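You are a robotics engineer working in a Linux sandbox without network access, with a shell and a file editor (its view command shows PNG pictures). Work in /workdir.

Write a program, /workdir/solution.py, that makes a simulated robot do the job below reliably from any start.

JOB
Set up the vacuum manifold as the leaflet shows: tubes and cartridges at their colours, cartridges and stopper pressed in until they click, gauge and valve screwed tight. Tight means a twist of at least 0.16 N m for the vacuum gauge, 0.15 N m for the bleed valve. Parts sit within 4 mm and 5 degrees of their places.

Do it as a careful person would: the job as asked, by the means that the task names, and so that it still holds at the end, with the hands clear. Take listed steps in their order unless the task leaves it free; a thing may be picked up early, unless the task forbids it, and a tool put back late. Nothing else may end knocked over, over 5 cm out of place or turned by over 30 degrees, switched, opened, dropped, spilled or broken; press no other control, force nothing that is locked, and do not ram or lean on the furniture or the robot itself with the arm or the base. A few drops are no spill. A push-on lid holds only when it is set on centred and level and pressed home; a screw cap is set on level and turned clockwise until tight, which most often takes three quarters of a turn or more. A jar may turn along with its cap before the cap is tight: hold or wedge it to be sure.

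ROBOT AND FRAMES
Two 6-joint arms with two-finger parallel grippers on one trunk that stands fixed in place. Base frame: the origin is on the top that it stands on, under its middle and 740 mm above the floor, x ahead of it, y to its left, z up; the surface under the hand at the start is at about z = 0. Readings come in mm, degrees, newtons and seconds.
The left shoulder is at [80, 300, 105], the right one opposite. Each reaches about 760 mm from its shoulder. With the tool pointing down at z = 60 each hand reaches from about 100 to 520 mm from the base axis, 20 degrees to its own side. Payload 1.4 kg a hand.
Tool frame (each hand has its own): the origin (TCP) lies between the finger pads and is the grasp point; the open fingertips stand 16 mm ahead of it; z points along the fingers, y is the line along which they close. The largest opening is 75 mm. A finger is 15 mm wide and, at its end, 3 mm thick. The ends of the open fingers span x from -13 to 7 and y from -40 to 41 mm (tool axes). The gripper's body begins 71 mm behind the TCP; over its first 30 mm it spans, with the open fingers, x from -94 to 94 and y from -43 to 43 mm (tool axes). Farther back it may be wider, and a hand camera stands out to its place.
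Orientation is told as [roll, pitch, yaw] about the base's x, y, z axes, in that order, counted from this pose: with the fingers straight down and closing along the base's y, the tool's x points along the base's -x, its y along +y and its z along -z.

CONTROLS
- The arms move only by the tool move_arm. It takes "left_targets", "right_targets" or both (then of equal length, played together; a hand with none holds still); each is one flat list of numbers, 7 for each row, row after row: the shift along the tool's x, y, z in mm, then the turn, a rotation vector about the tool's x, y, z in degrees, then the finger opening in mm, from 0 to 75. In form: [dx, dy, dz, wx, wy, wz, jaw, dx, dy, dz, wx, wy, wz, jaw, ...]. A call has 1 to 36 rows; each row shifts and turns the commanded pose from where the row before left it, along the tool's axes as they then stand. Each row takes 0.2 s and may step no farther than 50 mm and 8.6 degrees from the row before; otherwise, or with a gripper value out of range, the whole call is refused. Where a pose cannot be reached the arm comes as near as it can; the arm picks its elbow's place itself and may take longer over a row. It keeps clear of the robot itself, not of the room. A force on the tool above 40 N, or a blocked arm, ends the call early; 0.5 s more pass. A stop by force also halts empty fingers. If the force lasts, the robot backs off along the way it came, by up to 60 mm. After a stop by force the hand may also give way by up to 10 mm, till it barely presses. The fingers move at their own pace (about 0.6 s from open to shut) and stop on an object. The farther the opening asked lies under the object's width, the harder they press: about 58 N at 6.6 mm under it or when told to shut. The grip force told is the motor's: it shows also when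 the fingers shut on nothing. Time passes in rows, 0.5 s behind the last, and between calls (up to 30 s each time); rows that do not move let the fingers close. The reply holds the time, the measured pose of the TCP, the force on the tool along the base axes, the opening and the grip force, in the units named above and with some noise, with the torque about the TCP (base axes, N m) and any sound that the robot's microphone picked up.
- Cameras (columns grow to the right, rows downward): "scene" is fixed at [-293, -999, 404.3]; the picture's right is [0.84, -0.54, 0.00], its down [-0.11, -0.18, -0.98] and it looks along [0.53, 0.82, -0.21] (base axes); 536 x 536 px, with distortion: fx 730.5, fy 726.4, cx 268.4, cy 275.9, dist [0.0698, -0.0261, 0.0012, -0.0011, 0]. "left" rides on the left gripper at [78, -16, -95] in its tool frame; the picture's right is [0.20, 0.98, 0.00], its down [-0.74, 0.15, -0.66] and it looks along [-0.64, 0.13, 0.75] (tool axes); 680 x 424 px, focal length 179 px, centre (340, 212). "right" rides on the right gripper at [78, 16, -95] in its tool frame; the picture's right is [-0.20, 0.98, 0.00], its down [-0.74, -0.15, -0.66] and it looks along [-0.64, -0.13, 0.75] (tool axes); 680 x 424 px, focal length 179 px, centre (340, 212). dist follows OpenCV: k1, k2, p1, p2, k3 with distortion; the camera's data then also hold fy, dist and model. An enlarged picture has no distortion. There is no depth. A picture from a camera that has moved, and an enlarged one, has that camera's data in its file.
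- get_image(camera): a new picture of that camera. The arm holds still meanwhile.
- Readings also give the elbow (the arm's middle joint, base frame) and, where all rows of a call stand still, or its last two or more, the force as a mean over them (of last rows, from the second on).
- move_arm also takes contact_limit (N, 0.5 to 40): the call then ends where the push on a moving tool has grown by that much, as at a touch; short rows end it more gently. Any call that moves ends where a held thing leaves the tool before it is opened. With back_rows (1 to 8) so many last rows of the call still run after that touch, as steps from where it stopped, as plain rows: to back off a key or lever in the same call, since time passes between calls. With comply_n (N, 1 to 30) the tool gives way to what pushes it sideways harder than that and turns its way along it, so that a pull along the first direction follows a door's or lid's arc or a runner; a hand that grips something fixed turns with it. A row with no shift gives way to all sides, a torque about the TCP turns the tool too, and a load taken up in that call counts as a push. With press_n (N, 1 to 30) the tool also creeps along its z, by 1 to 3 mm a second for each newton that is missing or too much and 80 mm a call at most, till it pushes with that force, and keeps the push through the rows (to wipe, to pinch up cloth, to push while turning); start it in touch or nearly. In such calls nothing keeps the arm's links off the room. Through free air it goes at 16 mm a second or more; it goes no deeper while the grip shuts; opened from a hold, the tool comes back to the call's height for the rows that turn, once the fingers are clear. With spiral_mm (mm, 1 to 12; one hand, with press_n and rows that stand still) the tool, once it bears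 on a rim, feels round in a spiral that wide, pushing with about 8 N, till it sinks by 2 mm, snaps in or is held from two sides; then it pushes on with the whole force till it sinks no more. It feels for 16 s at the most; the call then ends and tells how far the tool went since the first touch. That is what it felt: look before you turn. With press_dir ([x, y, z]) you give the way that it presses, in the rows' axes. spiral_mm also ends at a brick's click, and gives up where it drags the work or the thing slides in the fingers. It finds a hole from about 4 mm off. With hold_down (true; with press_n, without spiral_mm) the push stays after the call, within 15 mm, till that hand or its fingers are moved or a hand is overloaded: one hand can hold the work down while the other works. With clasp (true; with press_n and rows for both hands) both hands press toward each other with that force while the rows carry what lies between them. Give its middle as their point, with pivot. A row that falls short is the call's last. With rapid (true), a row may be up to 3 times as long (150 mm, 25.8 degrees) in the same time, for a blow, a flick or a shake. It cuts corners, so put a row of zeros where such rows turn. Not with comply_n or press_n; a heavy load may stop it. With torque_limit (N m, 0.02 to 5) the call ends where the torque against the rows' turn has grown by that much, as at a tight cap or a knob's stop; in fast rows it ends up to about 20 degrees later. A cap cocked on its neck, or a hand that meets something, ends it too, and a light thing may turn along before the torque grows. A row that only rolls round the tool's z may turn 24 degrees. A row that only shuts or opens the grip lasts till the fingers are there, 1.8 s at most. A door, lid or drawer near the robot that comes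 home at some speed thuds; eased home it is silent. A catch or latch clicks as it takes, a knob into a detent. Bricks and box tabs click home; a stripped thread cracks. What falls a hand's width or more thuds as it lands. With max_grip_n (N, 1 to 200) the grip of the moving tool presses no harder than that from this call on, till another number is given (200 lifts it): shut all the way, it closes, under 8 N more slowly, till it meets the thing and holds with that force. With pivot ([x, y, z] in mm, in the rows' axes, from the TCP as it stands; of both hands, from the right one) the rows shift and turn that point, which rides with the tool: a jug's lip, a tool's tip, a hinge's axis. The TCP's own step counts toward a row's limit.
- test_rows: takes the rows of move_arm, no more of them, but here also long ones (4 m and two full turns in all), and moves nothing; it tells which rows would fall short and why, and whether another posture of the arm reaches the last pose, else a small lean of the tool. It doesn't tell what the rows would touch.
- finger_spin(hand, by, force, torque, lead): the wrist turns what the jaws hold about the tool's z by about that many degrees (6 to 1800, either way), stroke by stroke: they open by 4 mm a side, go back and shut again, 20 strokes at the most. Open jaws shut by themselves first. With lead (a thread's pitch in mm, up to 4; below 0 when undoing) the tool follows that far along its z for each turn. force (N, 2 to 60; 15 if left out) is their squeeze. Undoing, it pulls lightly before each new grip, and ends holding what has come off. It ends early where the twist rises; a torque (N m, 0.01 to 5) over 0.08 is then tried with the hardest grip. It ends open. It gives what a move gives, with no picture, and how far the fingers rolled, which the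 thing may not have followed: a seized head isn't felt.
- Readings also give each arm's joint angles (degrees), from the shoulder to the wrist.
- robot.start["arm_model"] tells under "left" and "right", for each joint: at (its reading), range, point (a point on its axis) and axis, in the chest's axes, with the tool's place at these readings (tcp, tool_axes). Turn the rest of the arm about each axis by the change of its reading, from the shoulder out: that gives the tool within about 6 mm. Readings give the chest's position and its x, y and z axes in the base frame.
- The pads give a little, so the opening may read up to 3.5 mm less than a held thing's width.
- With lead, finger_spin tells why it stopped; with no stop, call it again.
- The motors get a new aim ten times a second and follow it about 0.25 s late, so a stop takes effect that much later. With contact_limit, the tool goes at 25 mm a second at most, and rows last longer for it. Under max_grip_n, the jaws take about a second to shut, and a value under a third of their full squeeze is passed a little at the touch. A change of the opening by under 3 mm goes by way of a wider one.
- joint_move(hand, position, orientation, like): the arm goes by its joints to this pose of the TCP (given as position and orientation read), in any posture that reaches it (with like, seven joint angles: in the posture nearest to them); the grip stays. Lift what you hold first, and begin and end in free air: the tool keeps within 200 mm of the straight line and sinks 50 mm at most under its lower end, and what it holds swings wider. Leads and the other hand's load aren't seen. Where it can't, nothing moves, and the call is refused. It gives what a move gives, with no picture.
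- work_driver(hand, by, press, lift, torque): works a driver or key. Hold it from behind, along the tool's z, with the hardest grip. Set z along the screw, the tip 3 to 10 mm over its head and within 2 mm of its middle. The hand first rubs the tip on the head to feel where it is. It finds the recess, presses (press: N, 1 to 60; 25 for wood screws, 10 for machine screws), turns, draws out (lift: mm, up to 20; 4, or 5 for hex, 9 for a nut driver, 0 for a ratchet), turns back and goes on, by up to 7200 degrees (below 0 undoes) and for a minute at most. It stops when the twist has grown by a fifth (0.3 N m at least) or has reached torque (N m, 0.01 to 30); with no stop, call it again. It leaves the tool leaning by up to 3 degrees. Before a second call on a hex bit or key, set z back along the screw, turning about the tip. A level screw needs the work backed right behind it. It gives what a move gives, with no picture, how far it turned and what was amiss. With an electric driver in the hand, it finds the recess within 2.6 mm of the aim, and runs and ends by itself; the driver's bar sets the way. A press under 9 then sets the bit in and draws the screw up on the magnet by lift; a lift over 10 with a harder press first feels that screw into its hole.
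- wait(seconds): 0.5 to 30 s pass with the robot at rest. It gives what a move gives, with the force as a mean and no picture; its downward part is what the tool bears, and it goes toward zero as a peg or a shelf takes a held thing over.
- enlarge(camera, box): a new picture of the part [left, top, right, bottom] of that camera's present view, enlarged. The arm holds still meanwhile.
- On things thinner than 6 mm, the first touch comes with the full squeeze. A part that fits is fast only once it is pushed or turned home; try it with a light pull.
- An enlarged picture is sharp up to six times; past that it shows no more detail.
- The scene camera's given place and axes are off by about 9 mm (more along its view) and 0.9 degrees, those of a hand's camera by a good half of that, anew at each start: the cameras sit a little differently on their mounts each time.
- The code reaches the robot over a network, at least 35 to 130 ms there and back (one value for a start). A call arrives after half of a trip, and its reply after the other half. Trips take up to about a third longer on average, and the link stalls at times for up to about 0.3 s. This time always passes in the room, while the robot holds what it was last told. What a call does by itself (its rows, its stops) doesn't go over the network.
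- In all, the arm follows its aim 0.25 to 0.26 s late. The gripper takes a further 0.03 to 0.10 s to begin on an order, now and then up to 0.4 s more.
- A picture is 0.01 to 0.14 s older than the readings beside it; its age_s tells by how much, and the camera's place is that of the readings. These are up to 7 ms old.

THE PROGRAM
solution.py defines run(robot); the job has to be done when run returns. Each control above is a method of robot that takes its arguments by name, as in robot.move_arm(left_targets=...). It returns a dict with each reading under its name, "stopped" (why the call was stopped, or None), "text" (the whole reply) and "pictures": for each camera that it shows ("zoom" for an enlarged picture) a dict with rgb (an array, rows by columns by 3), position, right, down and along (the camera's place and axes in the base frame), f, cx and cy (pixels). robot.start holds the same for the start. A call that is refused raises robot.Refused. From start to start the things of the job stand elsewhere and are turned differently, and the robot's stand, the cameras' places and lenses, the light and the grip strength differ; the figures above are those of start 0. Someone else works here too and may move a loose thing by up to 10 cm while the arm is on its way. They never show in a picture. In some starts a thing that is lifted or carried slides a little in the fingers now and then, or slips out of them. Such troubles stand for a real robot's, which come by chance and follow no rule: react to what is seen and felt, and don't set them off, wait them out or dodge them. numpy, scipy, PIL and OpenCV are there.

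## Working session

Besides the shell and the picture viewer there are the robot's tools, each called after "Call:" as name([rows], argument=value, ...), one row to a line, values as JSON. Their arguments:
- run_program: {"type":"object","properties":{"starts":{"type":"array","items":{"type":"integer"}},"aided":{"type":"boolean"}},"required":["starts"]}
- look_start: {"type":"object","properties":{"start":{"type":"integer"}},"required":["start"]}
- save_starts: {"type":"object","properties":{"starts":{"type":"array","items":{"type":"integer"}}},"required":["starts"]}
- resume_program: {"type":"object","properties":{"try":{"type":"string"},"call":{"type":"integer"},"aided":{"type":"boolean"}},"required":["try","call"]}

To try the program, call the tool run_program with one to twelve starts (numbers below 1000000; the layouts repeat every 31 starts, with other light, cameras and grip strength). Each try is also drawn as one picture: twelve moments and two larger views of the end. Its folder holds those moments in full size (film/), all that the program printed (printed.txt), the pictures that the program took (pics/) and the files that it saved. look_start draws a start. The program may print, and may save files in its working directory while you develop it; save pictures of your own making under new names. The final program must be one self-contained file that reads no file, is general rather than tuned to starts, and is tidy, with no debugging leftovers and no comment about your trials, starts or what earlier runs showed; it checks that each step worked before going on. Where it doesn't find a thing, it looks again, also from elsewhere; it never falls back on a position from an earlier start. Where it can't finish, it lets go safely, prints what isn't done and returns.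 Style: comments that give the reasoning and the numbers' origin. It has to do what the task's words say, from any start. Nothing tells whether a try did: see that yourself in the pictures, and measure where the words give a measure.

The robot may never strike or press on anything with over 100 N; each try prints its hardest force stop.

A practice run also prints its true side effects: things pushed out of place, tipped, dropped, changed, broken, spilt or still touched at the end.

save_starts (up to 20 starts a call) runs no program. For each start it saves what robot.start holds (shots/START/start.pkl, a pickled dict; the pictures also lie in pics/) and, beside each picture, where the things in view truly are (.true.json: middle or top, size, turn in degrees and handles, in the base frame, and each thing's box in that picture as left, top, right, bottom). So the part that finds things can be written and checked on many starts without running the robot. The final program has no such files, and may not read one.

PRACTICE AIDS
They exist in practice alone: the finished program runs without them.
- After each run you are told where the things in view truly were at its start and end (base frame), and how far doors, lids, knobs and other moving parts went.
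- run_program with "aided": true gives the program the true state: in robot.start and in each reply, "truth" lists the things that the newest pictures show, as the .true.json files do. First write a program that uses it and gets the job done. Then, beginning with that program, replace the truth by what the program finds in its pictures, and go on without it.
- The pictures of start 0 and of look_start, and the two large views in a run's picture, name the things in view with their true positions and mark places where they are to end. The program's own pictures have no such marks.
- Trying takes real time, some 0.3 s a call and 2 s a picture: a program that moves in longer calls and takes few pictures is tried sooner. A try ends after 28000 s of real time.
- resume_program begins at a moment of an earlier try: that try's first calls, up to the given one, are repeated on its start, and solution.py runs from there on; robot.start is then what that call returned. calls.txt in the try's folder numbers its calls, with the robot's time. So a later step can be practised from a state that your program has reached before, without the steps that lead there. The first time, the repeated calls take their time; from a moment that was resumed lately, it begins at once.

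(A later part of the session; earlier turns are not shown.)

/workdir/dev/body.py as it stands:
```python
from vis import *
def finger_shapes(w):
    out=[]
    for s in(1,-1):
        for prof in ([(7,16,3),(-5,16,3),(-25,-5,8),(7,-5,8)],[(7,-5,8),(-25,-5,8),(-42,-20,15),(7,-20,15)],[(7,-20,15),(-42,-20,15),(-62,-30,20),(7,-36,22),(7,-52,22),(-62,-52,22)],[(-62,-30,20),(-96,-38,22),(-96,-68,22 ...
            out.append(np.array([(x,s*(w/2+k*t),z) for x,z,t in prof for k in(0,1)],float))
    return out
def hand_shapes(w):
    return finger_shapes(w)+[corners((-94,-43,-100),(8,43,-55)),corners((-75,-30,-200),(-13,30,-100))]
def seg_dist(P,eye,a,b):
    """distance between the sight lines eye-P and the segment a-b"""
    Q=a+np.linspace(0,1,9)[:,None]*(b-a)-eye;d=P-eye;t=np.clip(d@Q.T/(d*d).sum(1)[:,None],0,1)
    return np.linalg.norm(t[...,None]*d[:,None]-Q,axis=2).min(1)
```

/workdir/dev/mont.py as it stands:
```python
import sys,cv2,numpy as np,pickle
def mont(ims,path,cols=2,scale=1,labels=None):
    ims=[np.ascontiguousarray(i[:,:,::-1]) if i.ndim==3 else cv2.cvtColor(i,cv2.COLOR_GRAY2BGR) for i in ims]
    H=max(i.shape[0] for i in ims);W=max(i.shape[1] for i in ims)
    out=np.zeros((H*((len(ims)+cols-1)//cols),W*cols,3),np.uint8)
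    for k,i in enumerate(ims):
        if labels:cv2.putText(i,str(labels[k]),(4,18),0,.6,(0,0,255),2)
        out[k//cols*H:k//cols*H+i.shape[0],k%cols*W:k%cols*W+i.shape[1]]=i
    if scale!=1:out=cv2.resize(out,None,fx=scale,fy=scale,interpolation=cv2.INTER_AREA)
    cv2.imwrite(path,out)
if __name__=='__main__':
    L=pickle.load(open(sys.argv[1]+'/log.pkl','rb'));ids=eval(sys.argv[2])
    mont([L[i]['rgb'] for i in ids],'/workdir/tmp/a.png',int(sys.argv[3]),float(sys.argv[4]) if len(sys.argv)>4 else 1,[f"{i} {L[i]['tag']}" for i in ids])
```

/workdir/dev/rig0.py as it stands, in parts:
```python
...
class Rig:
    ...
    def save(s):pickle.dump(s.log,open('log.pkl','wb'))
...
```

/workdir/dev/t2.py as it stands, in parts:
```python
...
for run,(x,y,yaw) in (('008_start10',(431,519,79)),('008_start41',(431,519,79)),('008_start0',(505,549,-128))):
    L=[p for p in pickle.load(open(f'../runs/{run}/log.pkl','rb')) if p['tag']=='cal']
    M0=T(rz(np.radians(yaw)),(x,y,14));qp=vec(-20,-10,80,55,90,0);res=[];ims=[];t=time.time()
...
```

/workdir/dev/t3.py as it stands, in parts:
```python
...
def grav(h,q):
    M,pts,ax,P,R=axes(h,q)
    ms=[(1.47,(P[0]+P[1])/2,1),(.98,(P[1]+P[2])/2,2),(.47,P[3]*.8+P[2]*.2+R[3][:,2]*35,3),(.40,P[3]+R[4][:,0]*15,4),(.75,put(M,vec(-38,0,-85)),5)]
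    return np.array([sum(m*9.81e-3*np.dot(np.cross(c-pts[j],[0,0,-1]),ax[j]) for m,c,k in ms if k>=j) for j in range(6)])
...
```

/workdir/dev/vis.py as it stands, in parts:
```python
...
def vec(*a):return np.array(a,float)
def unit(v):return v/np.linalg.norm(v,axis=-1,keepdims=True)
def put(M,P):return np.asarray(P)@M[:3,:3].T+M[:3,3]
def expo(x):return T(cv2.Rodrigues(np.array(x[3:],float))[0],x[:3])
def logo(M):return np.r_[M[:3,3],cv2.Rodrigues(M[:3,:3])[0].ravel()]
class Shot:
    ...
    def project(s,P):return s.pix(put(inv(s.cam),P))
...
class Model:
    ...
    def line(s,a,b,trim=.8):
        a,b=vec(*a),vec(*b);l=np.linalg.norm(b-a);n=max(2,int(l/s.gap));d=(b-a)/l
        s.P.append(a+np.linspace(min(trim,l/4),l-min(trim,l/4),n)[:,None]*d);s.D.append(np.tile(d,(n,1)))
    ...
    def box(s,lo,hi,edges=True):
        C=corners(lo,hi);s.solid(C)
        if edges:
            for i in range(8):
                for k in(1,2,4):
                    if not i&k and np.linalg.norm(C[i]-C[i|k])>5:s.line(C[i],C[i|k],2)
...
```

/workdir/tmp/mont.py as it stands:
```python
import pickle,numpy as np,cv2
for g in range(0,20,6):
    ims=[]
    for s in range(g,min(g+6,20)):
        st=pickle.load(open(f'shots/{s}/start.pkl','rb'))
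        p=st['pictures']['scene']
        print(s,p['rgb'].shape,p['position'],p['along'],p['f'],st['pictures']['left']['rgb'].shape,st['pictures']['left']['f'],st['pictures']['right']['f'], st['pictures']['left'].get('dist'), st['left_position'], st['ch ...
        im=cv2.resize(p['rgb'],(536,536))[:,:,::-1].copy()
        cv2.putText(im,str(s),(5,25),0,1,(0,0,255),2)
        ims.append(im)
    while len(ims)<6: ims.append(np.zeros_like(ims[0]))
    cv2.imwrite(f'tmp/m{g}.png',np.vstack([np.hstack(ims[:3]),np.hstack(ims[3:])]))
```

View /workdir/tmp/a.png

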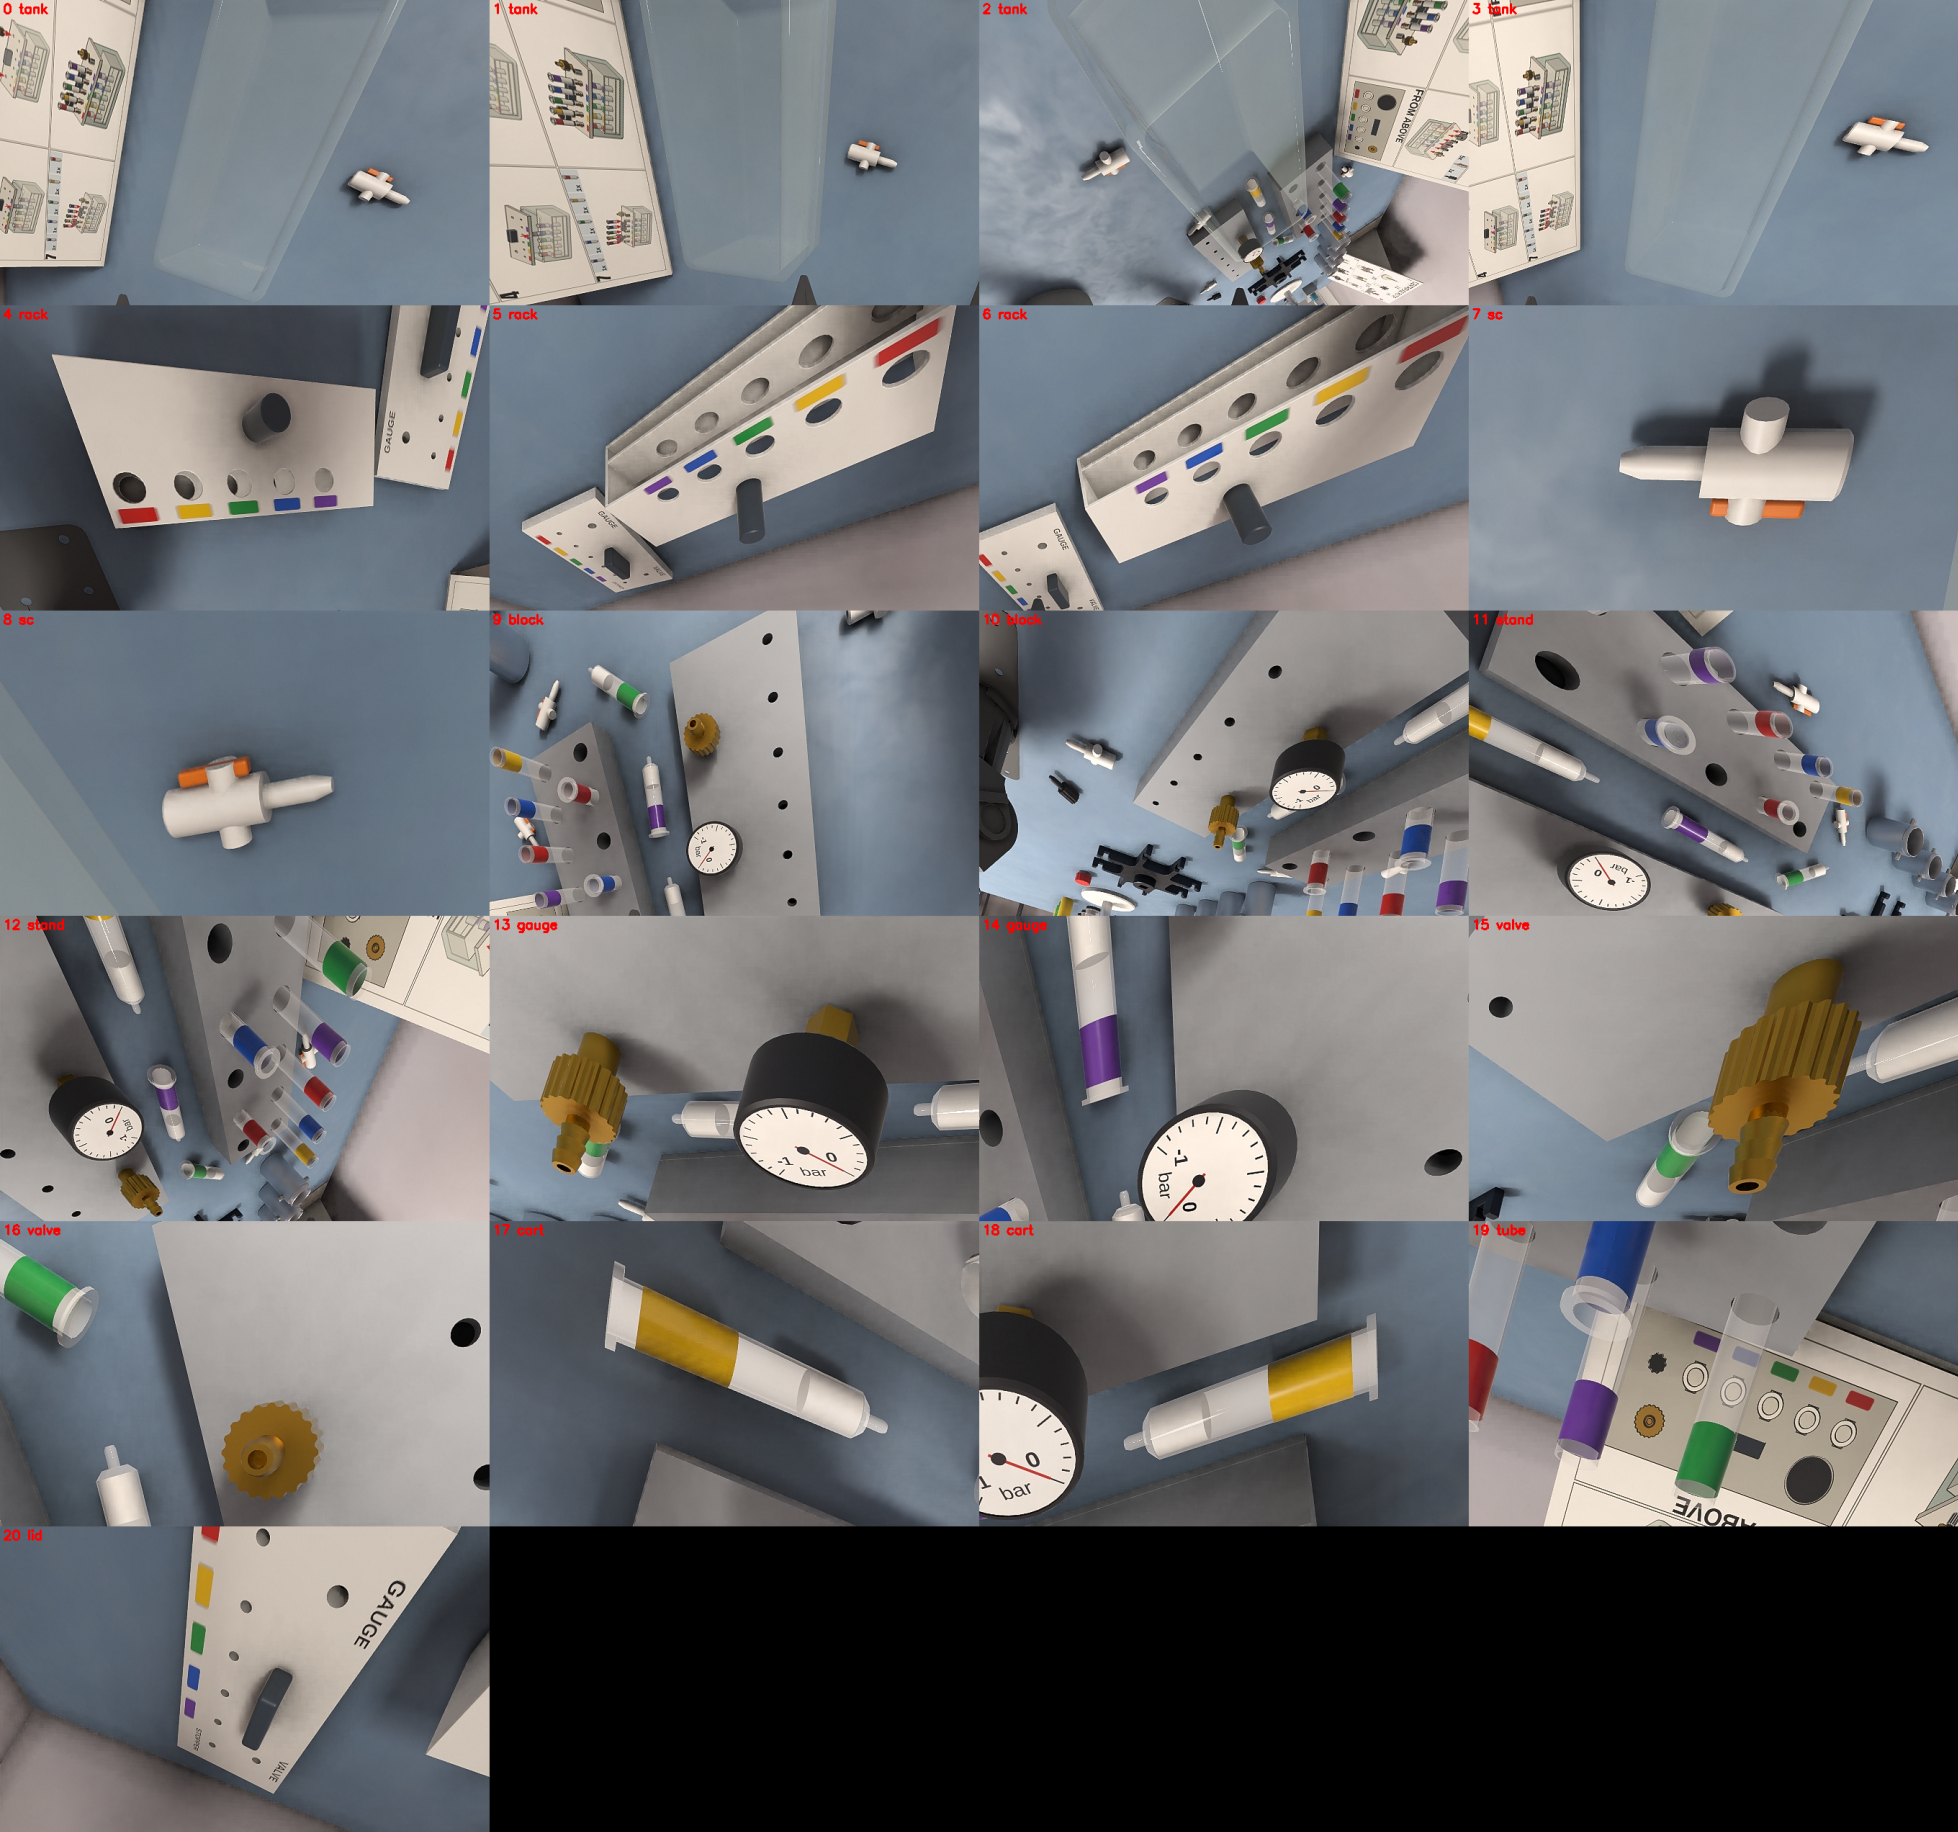

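```bash
cd /workdir/dev; cat > cal0.py <<'E'
from body import *
import pickle
from scipy.optimize import least_squares
exec(open('t3.py').read().split('for run')[0])
def camof(x,q,read):
    g=grav('left',q);d=np.r_[x[0:6]];d[1:5]+=x[12:16]*g[1:5];d[4:6]+=.06*np.tanh(g[4:6]/.03)
    B=T(None,(60,300,0))@expo(np.r_[x[16:19],np.radians(x[19:21]),0])@T(None,(-60,-300,0))
    return B@fk('left',q+d)@inv(fk('left',q))@read@expo(np.r_[x[6:9],np.radians(x[9:12])])
if __name__=='__main__':
  for run in ('008_start41','008_start0','008_start10'):
    M0,res=pickle.load(open(f'../tmp/cal_{run}.pkl','rb'))
    mu=np.zeros(22);mu[12:16]=[.06,.06,.28,.65];sd=np.r_[[2]*5,3,5,5,5,.5,.5,.5,.03,.05,.1,.2,10,10,10,2,2,.3]
    def rs(x):
        O=M0@T(rz(np.radians(x[21])))
        return np.r_[np.ravel([logo(inv(r[2])@inv(camof(x,r[0],r[1]))@O)*[2,2,2,700,700,700] for r in res]),(x-mu)/sd]
    s=least_squares(rs,mu);x=s.x;print(run,'off',x[:6],'mount',x[6:12],'grav',x[12:16],'base',x[16:],np.sqrt(np.mean(s.fun**2)))
  np.save('../tmp/x10.npy',x)
E
python3 cal0.py; cat > rect.py <<'E'
from cal0 import *
from mont import mont
X10=np.load('../tmp/x10.npy')
def shots(run):
    out=[]
    for p in pickle.load(open(f'../runs/{run}/log.pkl','rb')):
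        s=Shot(p);s.tag=p['tag']
        if p['hand']=='left':s.cam=camof(X10,qof(p['read'],'left'),s.read)
        out.append(s)
    return out
def rect(sh,F,box,s,grid=10,gain=1.,stretch=False):
    a,b=np.meshgrid(np.arange(box[0],box[1],1/s),np.arange(box[3],box[2],-1/s));uv=sh.project(put(F,np.stack([a,b,0*a],-1))).astype('f')
    im=cv2.remap(sh.rgb,uv[...,0],uv[...,1],cv2.INTER_CUBIC).astype('f')
    if stretch:im=(im-np.median(im[im.sum(2)>0],0))*gain+128
    else:im*=gain
    im=np.clip(im,0,255).astype(np.uint8);o=im.copy()
    for k in range(int(np.ceil(box[0]/grid))*grid,int(box[1]),grid):x=int((k-box[0])*s);cv2.line(o,(x,0),(x,9999),(255,255,0));cv2.putText(im,str(k),(x+1,10),0,.33,(255,0,0))
    for k in range(int(np.ceil(box[2]/grid))*grid,int(box[3]),grid):y=int((box[3]-k)*s);cv2.line(o,(0,y),(9999,y),(255,255,0));cv2.putText(im,str(k),(0,y-1),0,.33,(255,0,0))
    return cv2.addWeighted(im,.75,o,.25,0)
def facing(sh,p,axis):
    """plane through the axis that faces the camera; first coordinate along the axis"""
    p=vec(*p);a=unit(vec(*axis));e=sh.cam[:3,3]-p;n=unit(e-a*(e@a));return T(np.c_[a,np.cross(n,a),n],p)
def ray(sh,u,v):return sh.cam[:3,3],unit(sh.cam[:3,:3]@vec(*((vec(u,v)-sh.c)/sh.f),1))
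def onz(sh,u,v,z):o,d=ray(sh,u,v);return o+d*(z-o[2])/d[2]
def tri(*obs):
    A=np.zeros((3,3));b=np.zeros(3)
    for sh,u,v in obs:o,d=ray(sh,u,v);N=np.eye(3)-np.outer(d,d);A+=N;b+=N@o
    return np.linalg.solve(A,b)
E
cat > t7.py <<'E'
from rect import *
S=shots('010_start10');S6=shots('006_start10')
ims=[]
for sh in (S[0],S[1],S6[8],S6[10]):
    print(sh.cam[:3,3])
    for z in (0,130):ims.append(rect(sh,T(rz(-np.pi/2),(335,120,z)),(-140,140,-85,85),2.6,20,4,True))
mont(ims,'../tmp/a.png',2)
E
python3 t7.py
```

```text
008_start41 off [-0.12  0.01  0.35 -1.09 -1.38  0.25] mount [ 5.63 -1.01 -3.    0.42  0.24 -0.04] grav [0.05 0.08 0.25 0.51] base [-1.93  5.21 -2.78  0.08 -0.91  0.04] 1.2417258850946193
008_start0 off [ 0.33 -0.08  0.02 -0.46 -0.02  2.21] mount [ 1.84 -2.2  -3.19  0.33  0.   -0.1 ] grav [0.05 0.05 0.28 0.53] base [-1.8   6.51 -6.1   0.04 -0.94  0.06] 1.152371235991862
008_start10 off [-0.1  -0.05  0.73 -1.13 -1.38 -0.46] mount [-2.72 -0.08 -8.66 -0.26 -0.52 -0.32] grav [0.06 0.03 0.26 0.53] base [-2.5   4.64 -3.05  0.1  -0.92  0.03] 0.9552167503918745
[273.63 138.59 368.55]
[210.93 139.38 310.46]
[333.21 119.68 335.58]
[190.28 233.1  263.17]
```

View /workdir/tmp/a.png

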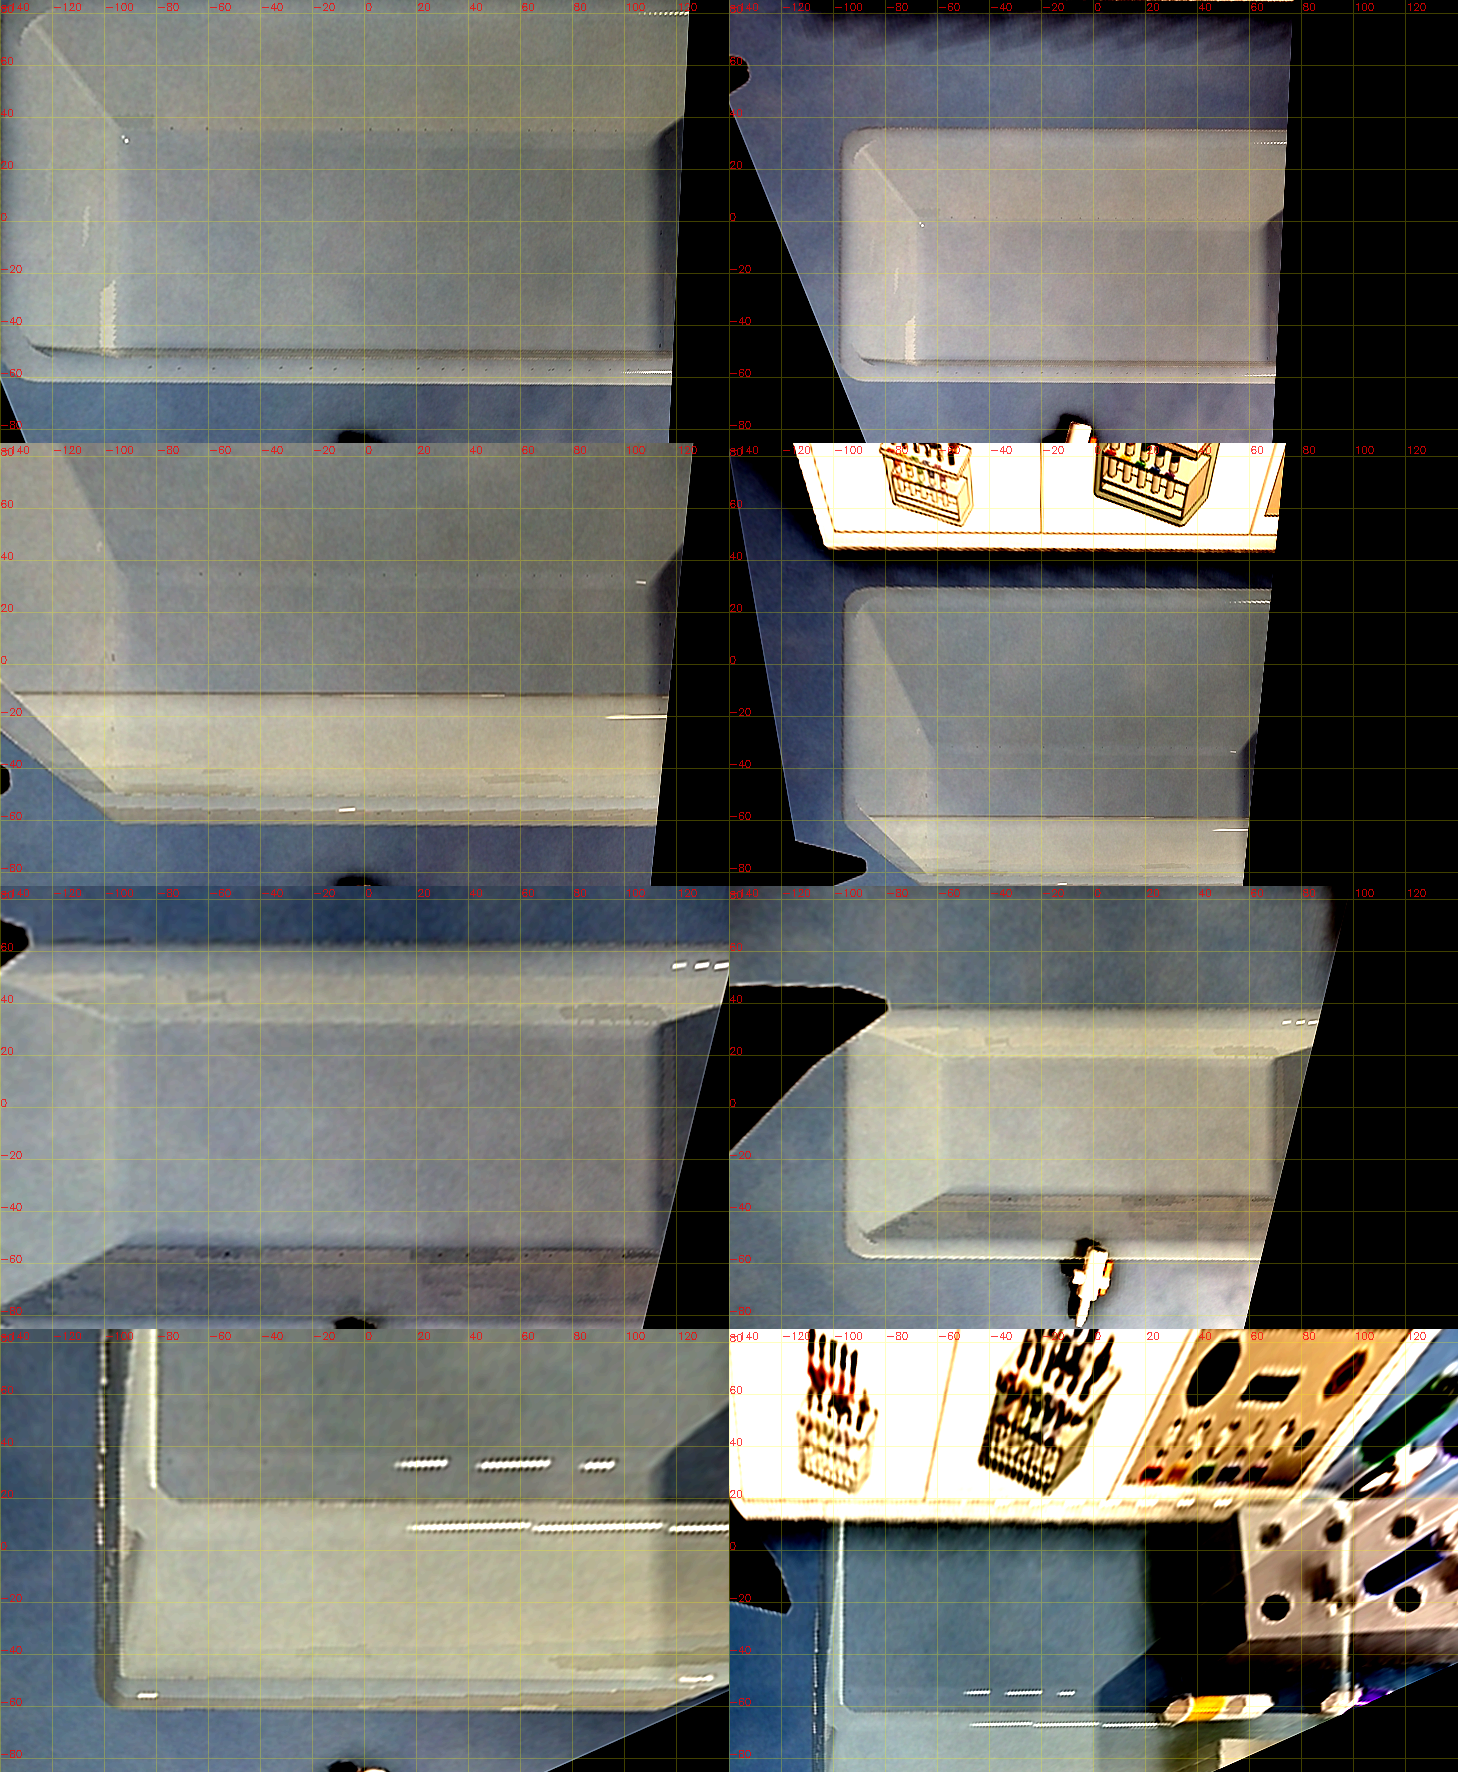

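```bash
cd /workdir; ls; ls dev runs; wc -l dev/*.py; cat dev/kin.py; cat dev/rig0.py
```

```text
dev
pics
runs
shots
solution.py
start0
tmp
dev:
__pycache__
body.py
cal0.py
kin.py
meas.py
mont.py
rect.py
rig0.py
t1.py
t2.py
t3.py
t4.py
t5.py
t6.py
t7.py
vis.py

runs:
002_start1
003_start10
004_start10
005_start10
006_start10
007_start0
007_start15
007_start8
008_start0
008_start10
008_start41
009_start0
009_start15
009_start16
009_start2
009_start5
009_start7
009_start8
009_start9
010_start10
   13 dev/body.py
   17 dev/cal0.py
   64 dev/kin.py
   32 dev/meas.py
   13 dev/mont.py
   28 dev/rect.py
   56 dev/rig0.py
   21 dev/t1.py
   20 dev/t2.py
   29 dev/t3.py
   30 dev/t4.py
   18 dev/t5.py
   26 dev/t6.py
    7 dev/t7.py
  142 dev/vis.py
  516 total
import numpy as np, math
from scipy.spatial.transform import Rotation as Rot
np.set_printoptions(precision=2,suppress=True,linewidth=170)
SIDE={'left':1,'right':-1}
def rx(a):c,s=math.cos(a),math.sin(a);return np.array([[1,0,0],[0,c,-s],[0,s,c]])
def ry(a):c,s=math.cos(a),math.sin(a);return np.array([[c,0,s],[0,1,0],[-s,0,c]])
def rz(a):c,s=math.cos(a),math.sin(a);return np.array([[c,-s,0],[s,c,0],[0,0,1]])
def T(R=None,p=None):
    M=np.eye(4)
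    if R is not None:M[:3,:3]=R
    if p is not None:M[:3,3]=p
    return M
def inv(M):return T(M[:3,:3].T,-M[:3,:3].T@M[:3,3])
DOWN=np.diag([-1.,1,-1])
RT=np.array([[0,0,1.],[0,1,0],[-1,0,0]])
LO=np.array([-148,-88,2,-88,2,-118.]);HI=np.array([173,118,175,88,178,118.])
def fk(h,q,all=False):
    s=SIDE[h];a=np.radians(q)
    R1=rz(-s*a[0]);p2=np.array([60,300*s,105.])+R1@[20,0,0]
    R2=R1@ry(a[1]);p3=p2+R2@[0,0,264]
    R3=R2@ry(a[2]-np.pi/2);p4=p3+R3@[245,0,60]
    R4=R3@ry(a[3]);p5=p4+R4@[74,0,0]
    R5=R4@rz(s*(a[4]-np.pi/2));R6=R5@rx(-s*a[5])
    M=T(R6@RT,p5+R6@[166.3,0,-43.96])
    return (M,[p2,p3,p4,p5],[R1,R2,R3,R4,R5,R6]) if all else M
def ik(h,M):
    s=SIDE[h];R6=M[:3,:3]@RT.T;w=M[:3,3]-R6@[166.3,0,-43.96]-[60,300*s,105]
    az=math.atan2(w[1],w[0]);B=rz(-az)@R6
    b=math.asin(max(-1,min(1,B[1,0])));pit=math.atan2(-B[2,0],B[0,0]);c=math.atan2(-B[1,2],B[1,1])
    if pit<-2:pit+=2*np.pi
    r=math.hypot(w[0],w[1])-20-74*math.cos(pit);z=w[2]+74*math.sin(pit)
    L=math.hypot(245,60);k=(r*r+z*z-264**2-L*L)/(2*264*L)
    if abs(k)>1:return None
    e=math.acos(k);a2=math.atan2(r,z)-math.atan2(L*math.sin(e),264+L*math.cos(e))
    a3=e+math.atan2(60,245)
    return np.degrees([-s*az,a2,a3,pit-a2-(a3-np.pi/2),s*b+np.pi/2,-s*c])
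def margin(q):return -99 if q is None else min((q-LO).min(),(HI-q).min())
def rpy(R):return Rot.from_matrix(R@DOWN.T).as_euler('xyz',degrees=True)
def unrpy(o):return Rot.from_euler('xyz',o,degrees=True).as_matrix()@DOWN
def qof(r,h):return np.array(r[h+'_joint angles'])[[0,1,3,4,5,6]]
def pose(r,h):return T(unrpy(r[h+'_orientation']),r[h+'_position'])
def camT(p):return T(np.array([p['right'],p['down'],p['along']]).T,p['position'])
def CAM(h):
    s=SIDE[h];R=np.array([[0.203*s,.9792,0],[-.7384,.153*s,-.6568],[-.6432,.1332*s,.7541]]).T
    u,_,v=np.linalg.svd(R);return T(u@v,[78.3,-16.3*s,-94.7])
if __name__=='__main__':
    import pickle
    for s in range(3):
        st=pickle.load(open(f'../shots/{s}/start.pkl','rb'))
        for h in SIDE:
            q=qof(st,h);M=fk(h,q);print(M[:3,3]-st[h+'_position'],rpy(M[:3,:3])-st[h+'_orientation'],ik(h,M)-q)
    for h in SIDE:
      for i in range(1000):
        q=np.random.uniform(LO*.9,HI*.9);q[1]=np.random.uniform(-10,60);q[2]=np.random.uniform(20,120);q[4]=np.random.uniform(5,175);q[3]*=.8
        M,P,_=fk(h,q,True)
        q2=ik(h,M)
        if (q2 is None or abs(q2-q).max()>1e-4) and i<30:print(q,q2)
    print(fk('left',[25.1,15.5,61.6,70.8,103.9,20.7])[:3,3],rpy(fk('left',[25.1,15.5,61.6,70.8,103.9,20.7])[:3,:3]))
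    for pitch in (0,-5,-10,-15,-20,-30,-45,-60,-90,10,20,30,45):
        out=[]
        for r in range(100,760,50):
            zs=[z for z in range(-10,600,2) if margin(ik('left',T(unrpy([0,pitch,0]),[60+r,300,z])))>0]
            out.append(f'{r}:{zs[0]}..{zs[-1]}' if zs else f'{r}:-')
        print(pitch,' '.join(out))
import sys,pickle,time
sys.path.insert(0,'/workdir/dev')
from kin import *
class Rig:
    def __init__(s,robot):
        s.r=robot;s.last=robot.start;s.cmd={h:pose(robot.start,h) for h in SIDE};s.jaw={h:robot.start[h+'_width'] for h in SIDE};s.log=[]
        s.jaw={h:min(75,v) for h,v in s.jaw.items()}
    def rows(s,h,poses,**kw):
        out=[];c=s.cmd[h]
        for M in poses:
            D=inv(c)@M;out.append(list(D[:3,3])+list(Rot.from_matrix(D[:3,:3]).as_rotvec(degrees=True))+[s.jaw[h]]);c=M
        for i in range(0,len(out),36):
            r=s.r.move_arm(**{h+'_targets':[float(x) for row in out[i:i+36] for x in row]},**kw);s.last=r
            if r['stopped']:print('STOP',r['stopped']);c=pose(r,h);break
        if 'out of reach' in r['text']:print('OUT');c=pose(r,h)
        s.cmd[h]=c;return r
    def line(s,h,M,step=40,**kw):
        c=s.cmd[h];w=Rot.from_matrix(c[:3,:3].T@M[:3,:3]).as_rotvec()
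        n=int(max(np.linalg.norm(M[:3,3]-c[:3,3])/step,np.degrees(np.linalg.norm(w))/8))+1
        return s.rows(h,[T(c[:3,:3]@Rot.from_rotvec(w*k/n).as_matrix(),c[:3,3]+(M[:3,3]-c[:3,3])*k/n) for k in range(1,n+1)],**kw)
    def joints(s,h,*Ms):
        q0=ik(h,s.cmd[h]);P=[]
        for M in Ms:
            q1=ik(h,M) if np.ndim(M)==2 else np.array(M,float)
            n=1
            while True:
                L=[fk(h,q0+(q1-q0)*k/n) for k in range(n+1)]
                if all(np.linalg.norm(a[:3,3]-b[:3,3])<45 and np.degrees(Rot.from_matrix(a[:3,:3].T@b[:3,:3]).magnitude())<8.3 for a,b in zip(L,L[1:])):break
                n+=1
            P+=L[1:];q0=q1
        return s.rows(h,P+[P[-1]])
    def keep(s,r,cam,tag):
        p=dict(r['pictures'][cam]);p['tag']=tag;p['read']={k:v for k,v in s.last.items() if k not in('text','pictures','truth','arm_model')};p['truth']=r.get('truth');s.log.append(p);return p
    def pic(s,h,tag=''):
        p=s.keep(s.r.get_image(camera=h),h,tag);p['hand']=h;return p
    def zoom(s,h,u,v,k,tag=''):
        W,H=(536,536) if h=='scene' else (680,424)
        w,hh=W/k,H/k;x=int(round(min(max(u-w/2,0),W-w-.5)));y=int(round(min(max(v-hh/2,0),H-hh-.5)))
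        p=s.keep(s.r.enlarge(camera=h,box=[x,y,x+int(w),y+int(hh)]),'zoom',tag);p['hand']=h;return p
    def pix(s,h,P):
        c=inv(pose(s.last,h)@CAM(h))@[*P,1];return 340+179.3*c[0]/c[2],212+179.3*c[1]/c[2]
    def save(s):pickle.dump(s.log,open('log.pkl','wb'))
def view(h,C,P,v=120,pref=None):
    """tool pose with the camera at C and P at row v"""
    C=np.array(C,float);d=np.array(P)-C;d/=np.linalg.norm(d);best=None
    for vv in (v,v-50,v+40):
     for uu in (340,240,440):
      e=np.array([(uu-340)/179.3,(vv-212)/179.3,1]);e/=np.linalg.norm(e)
      R0=Rot.align_vectors([d],[e])[0].as_matrix()
      for a in range(0,360,10):
        M=T(Rot.from_rotvec(d*np.radians(a)).as_matrix()@R0,C)@inv(CAM(h));q=ik(h,M)
        m=margin(q)
        if m>3:
            sc=min(m,25)-abs(vv-v)*.1-abs(uu-340)*.05+min(M[2,3],140)*.5-.1*abs(q[5])
            if best is None or sc>best[0]:best=(sc,M)
```

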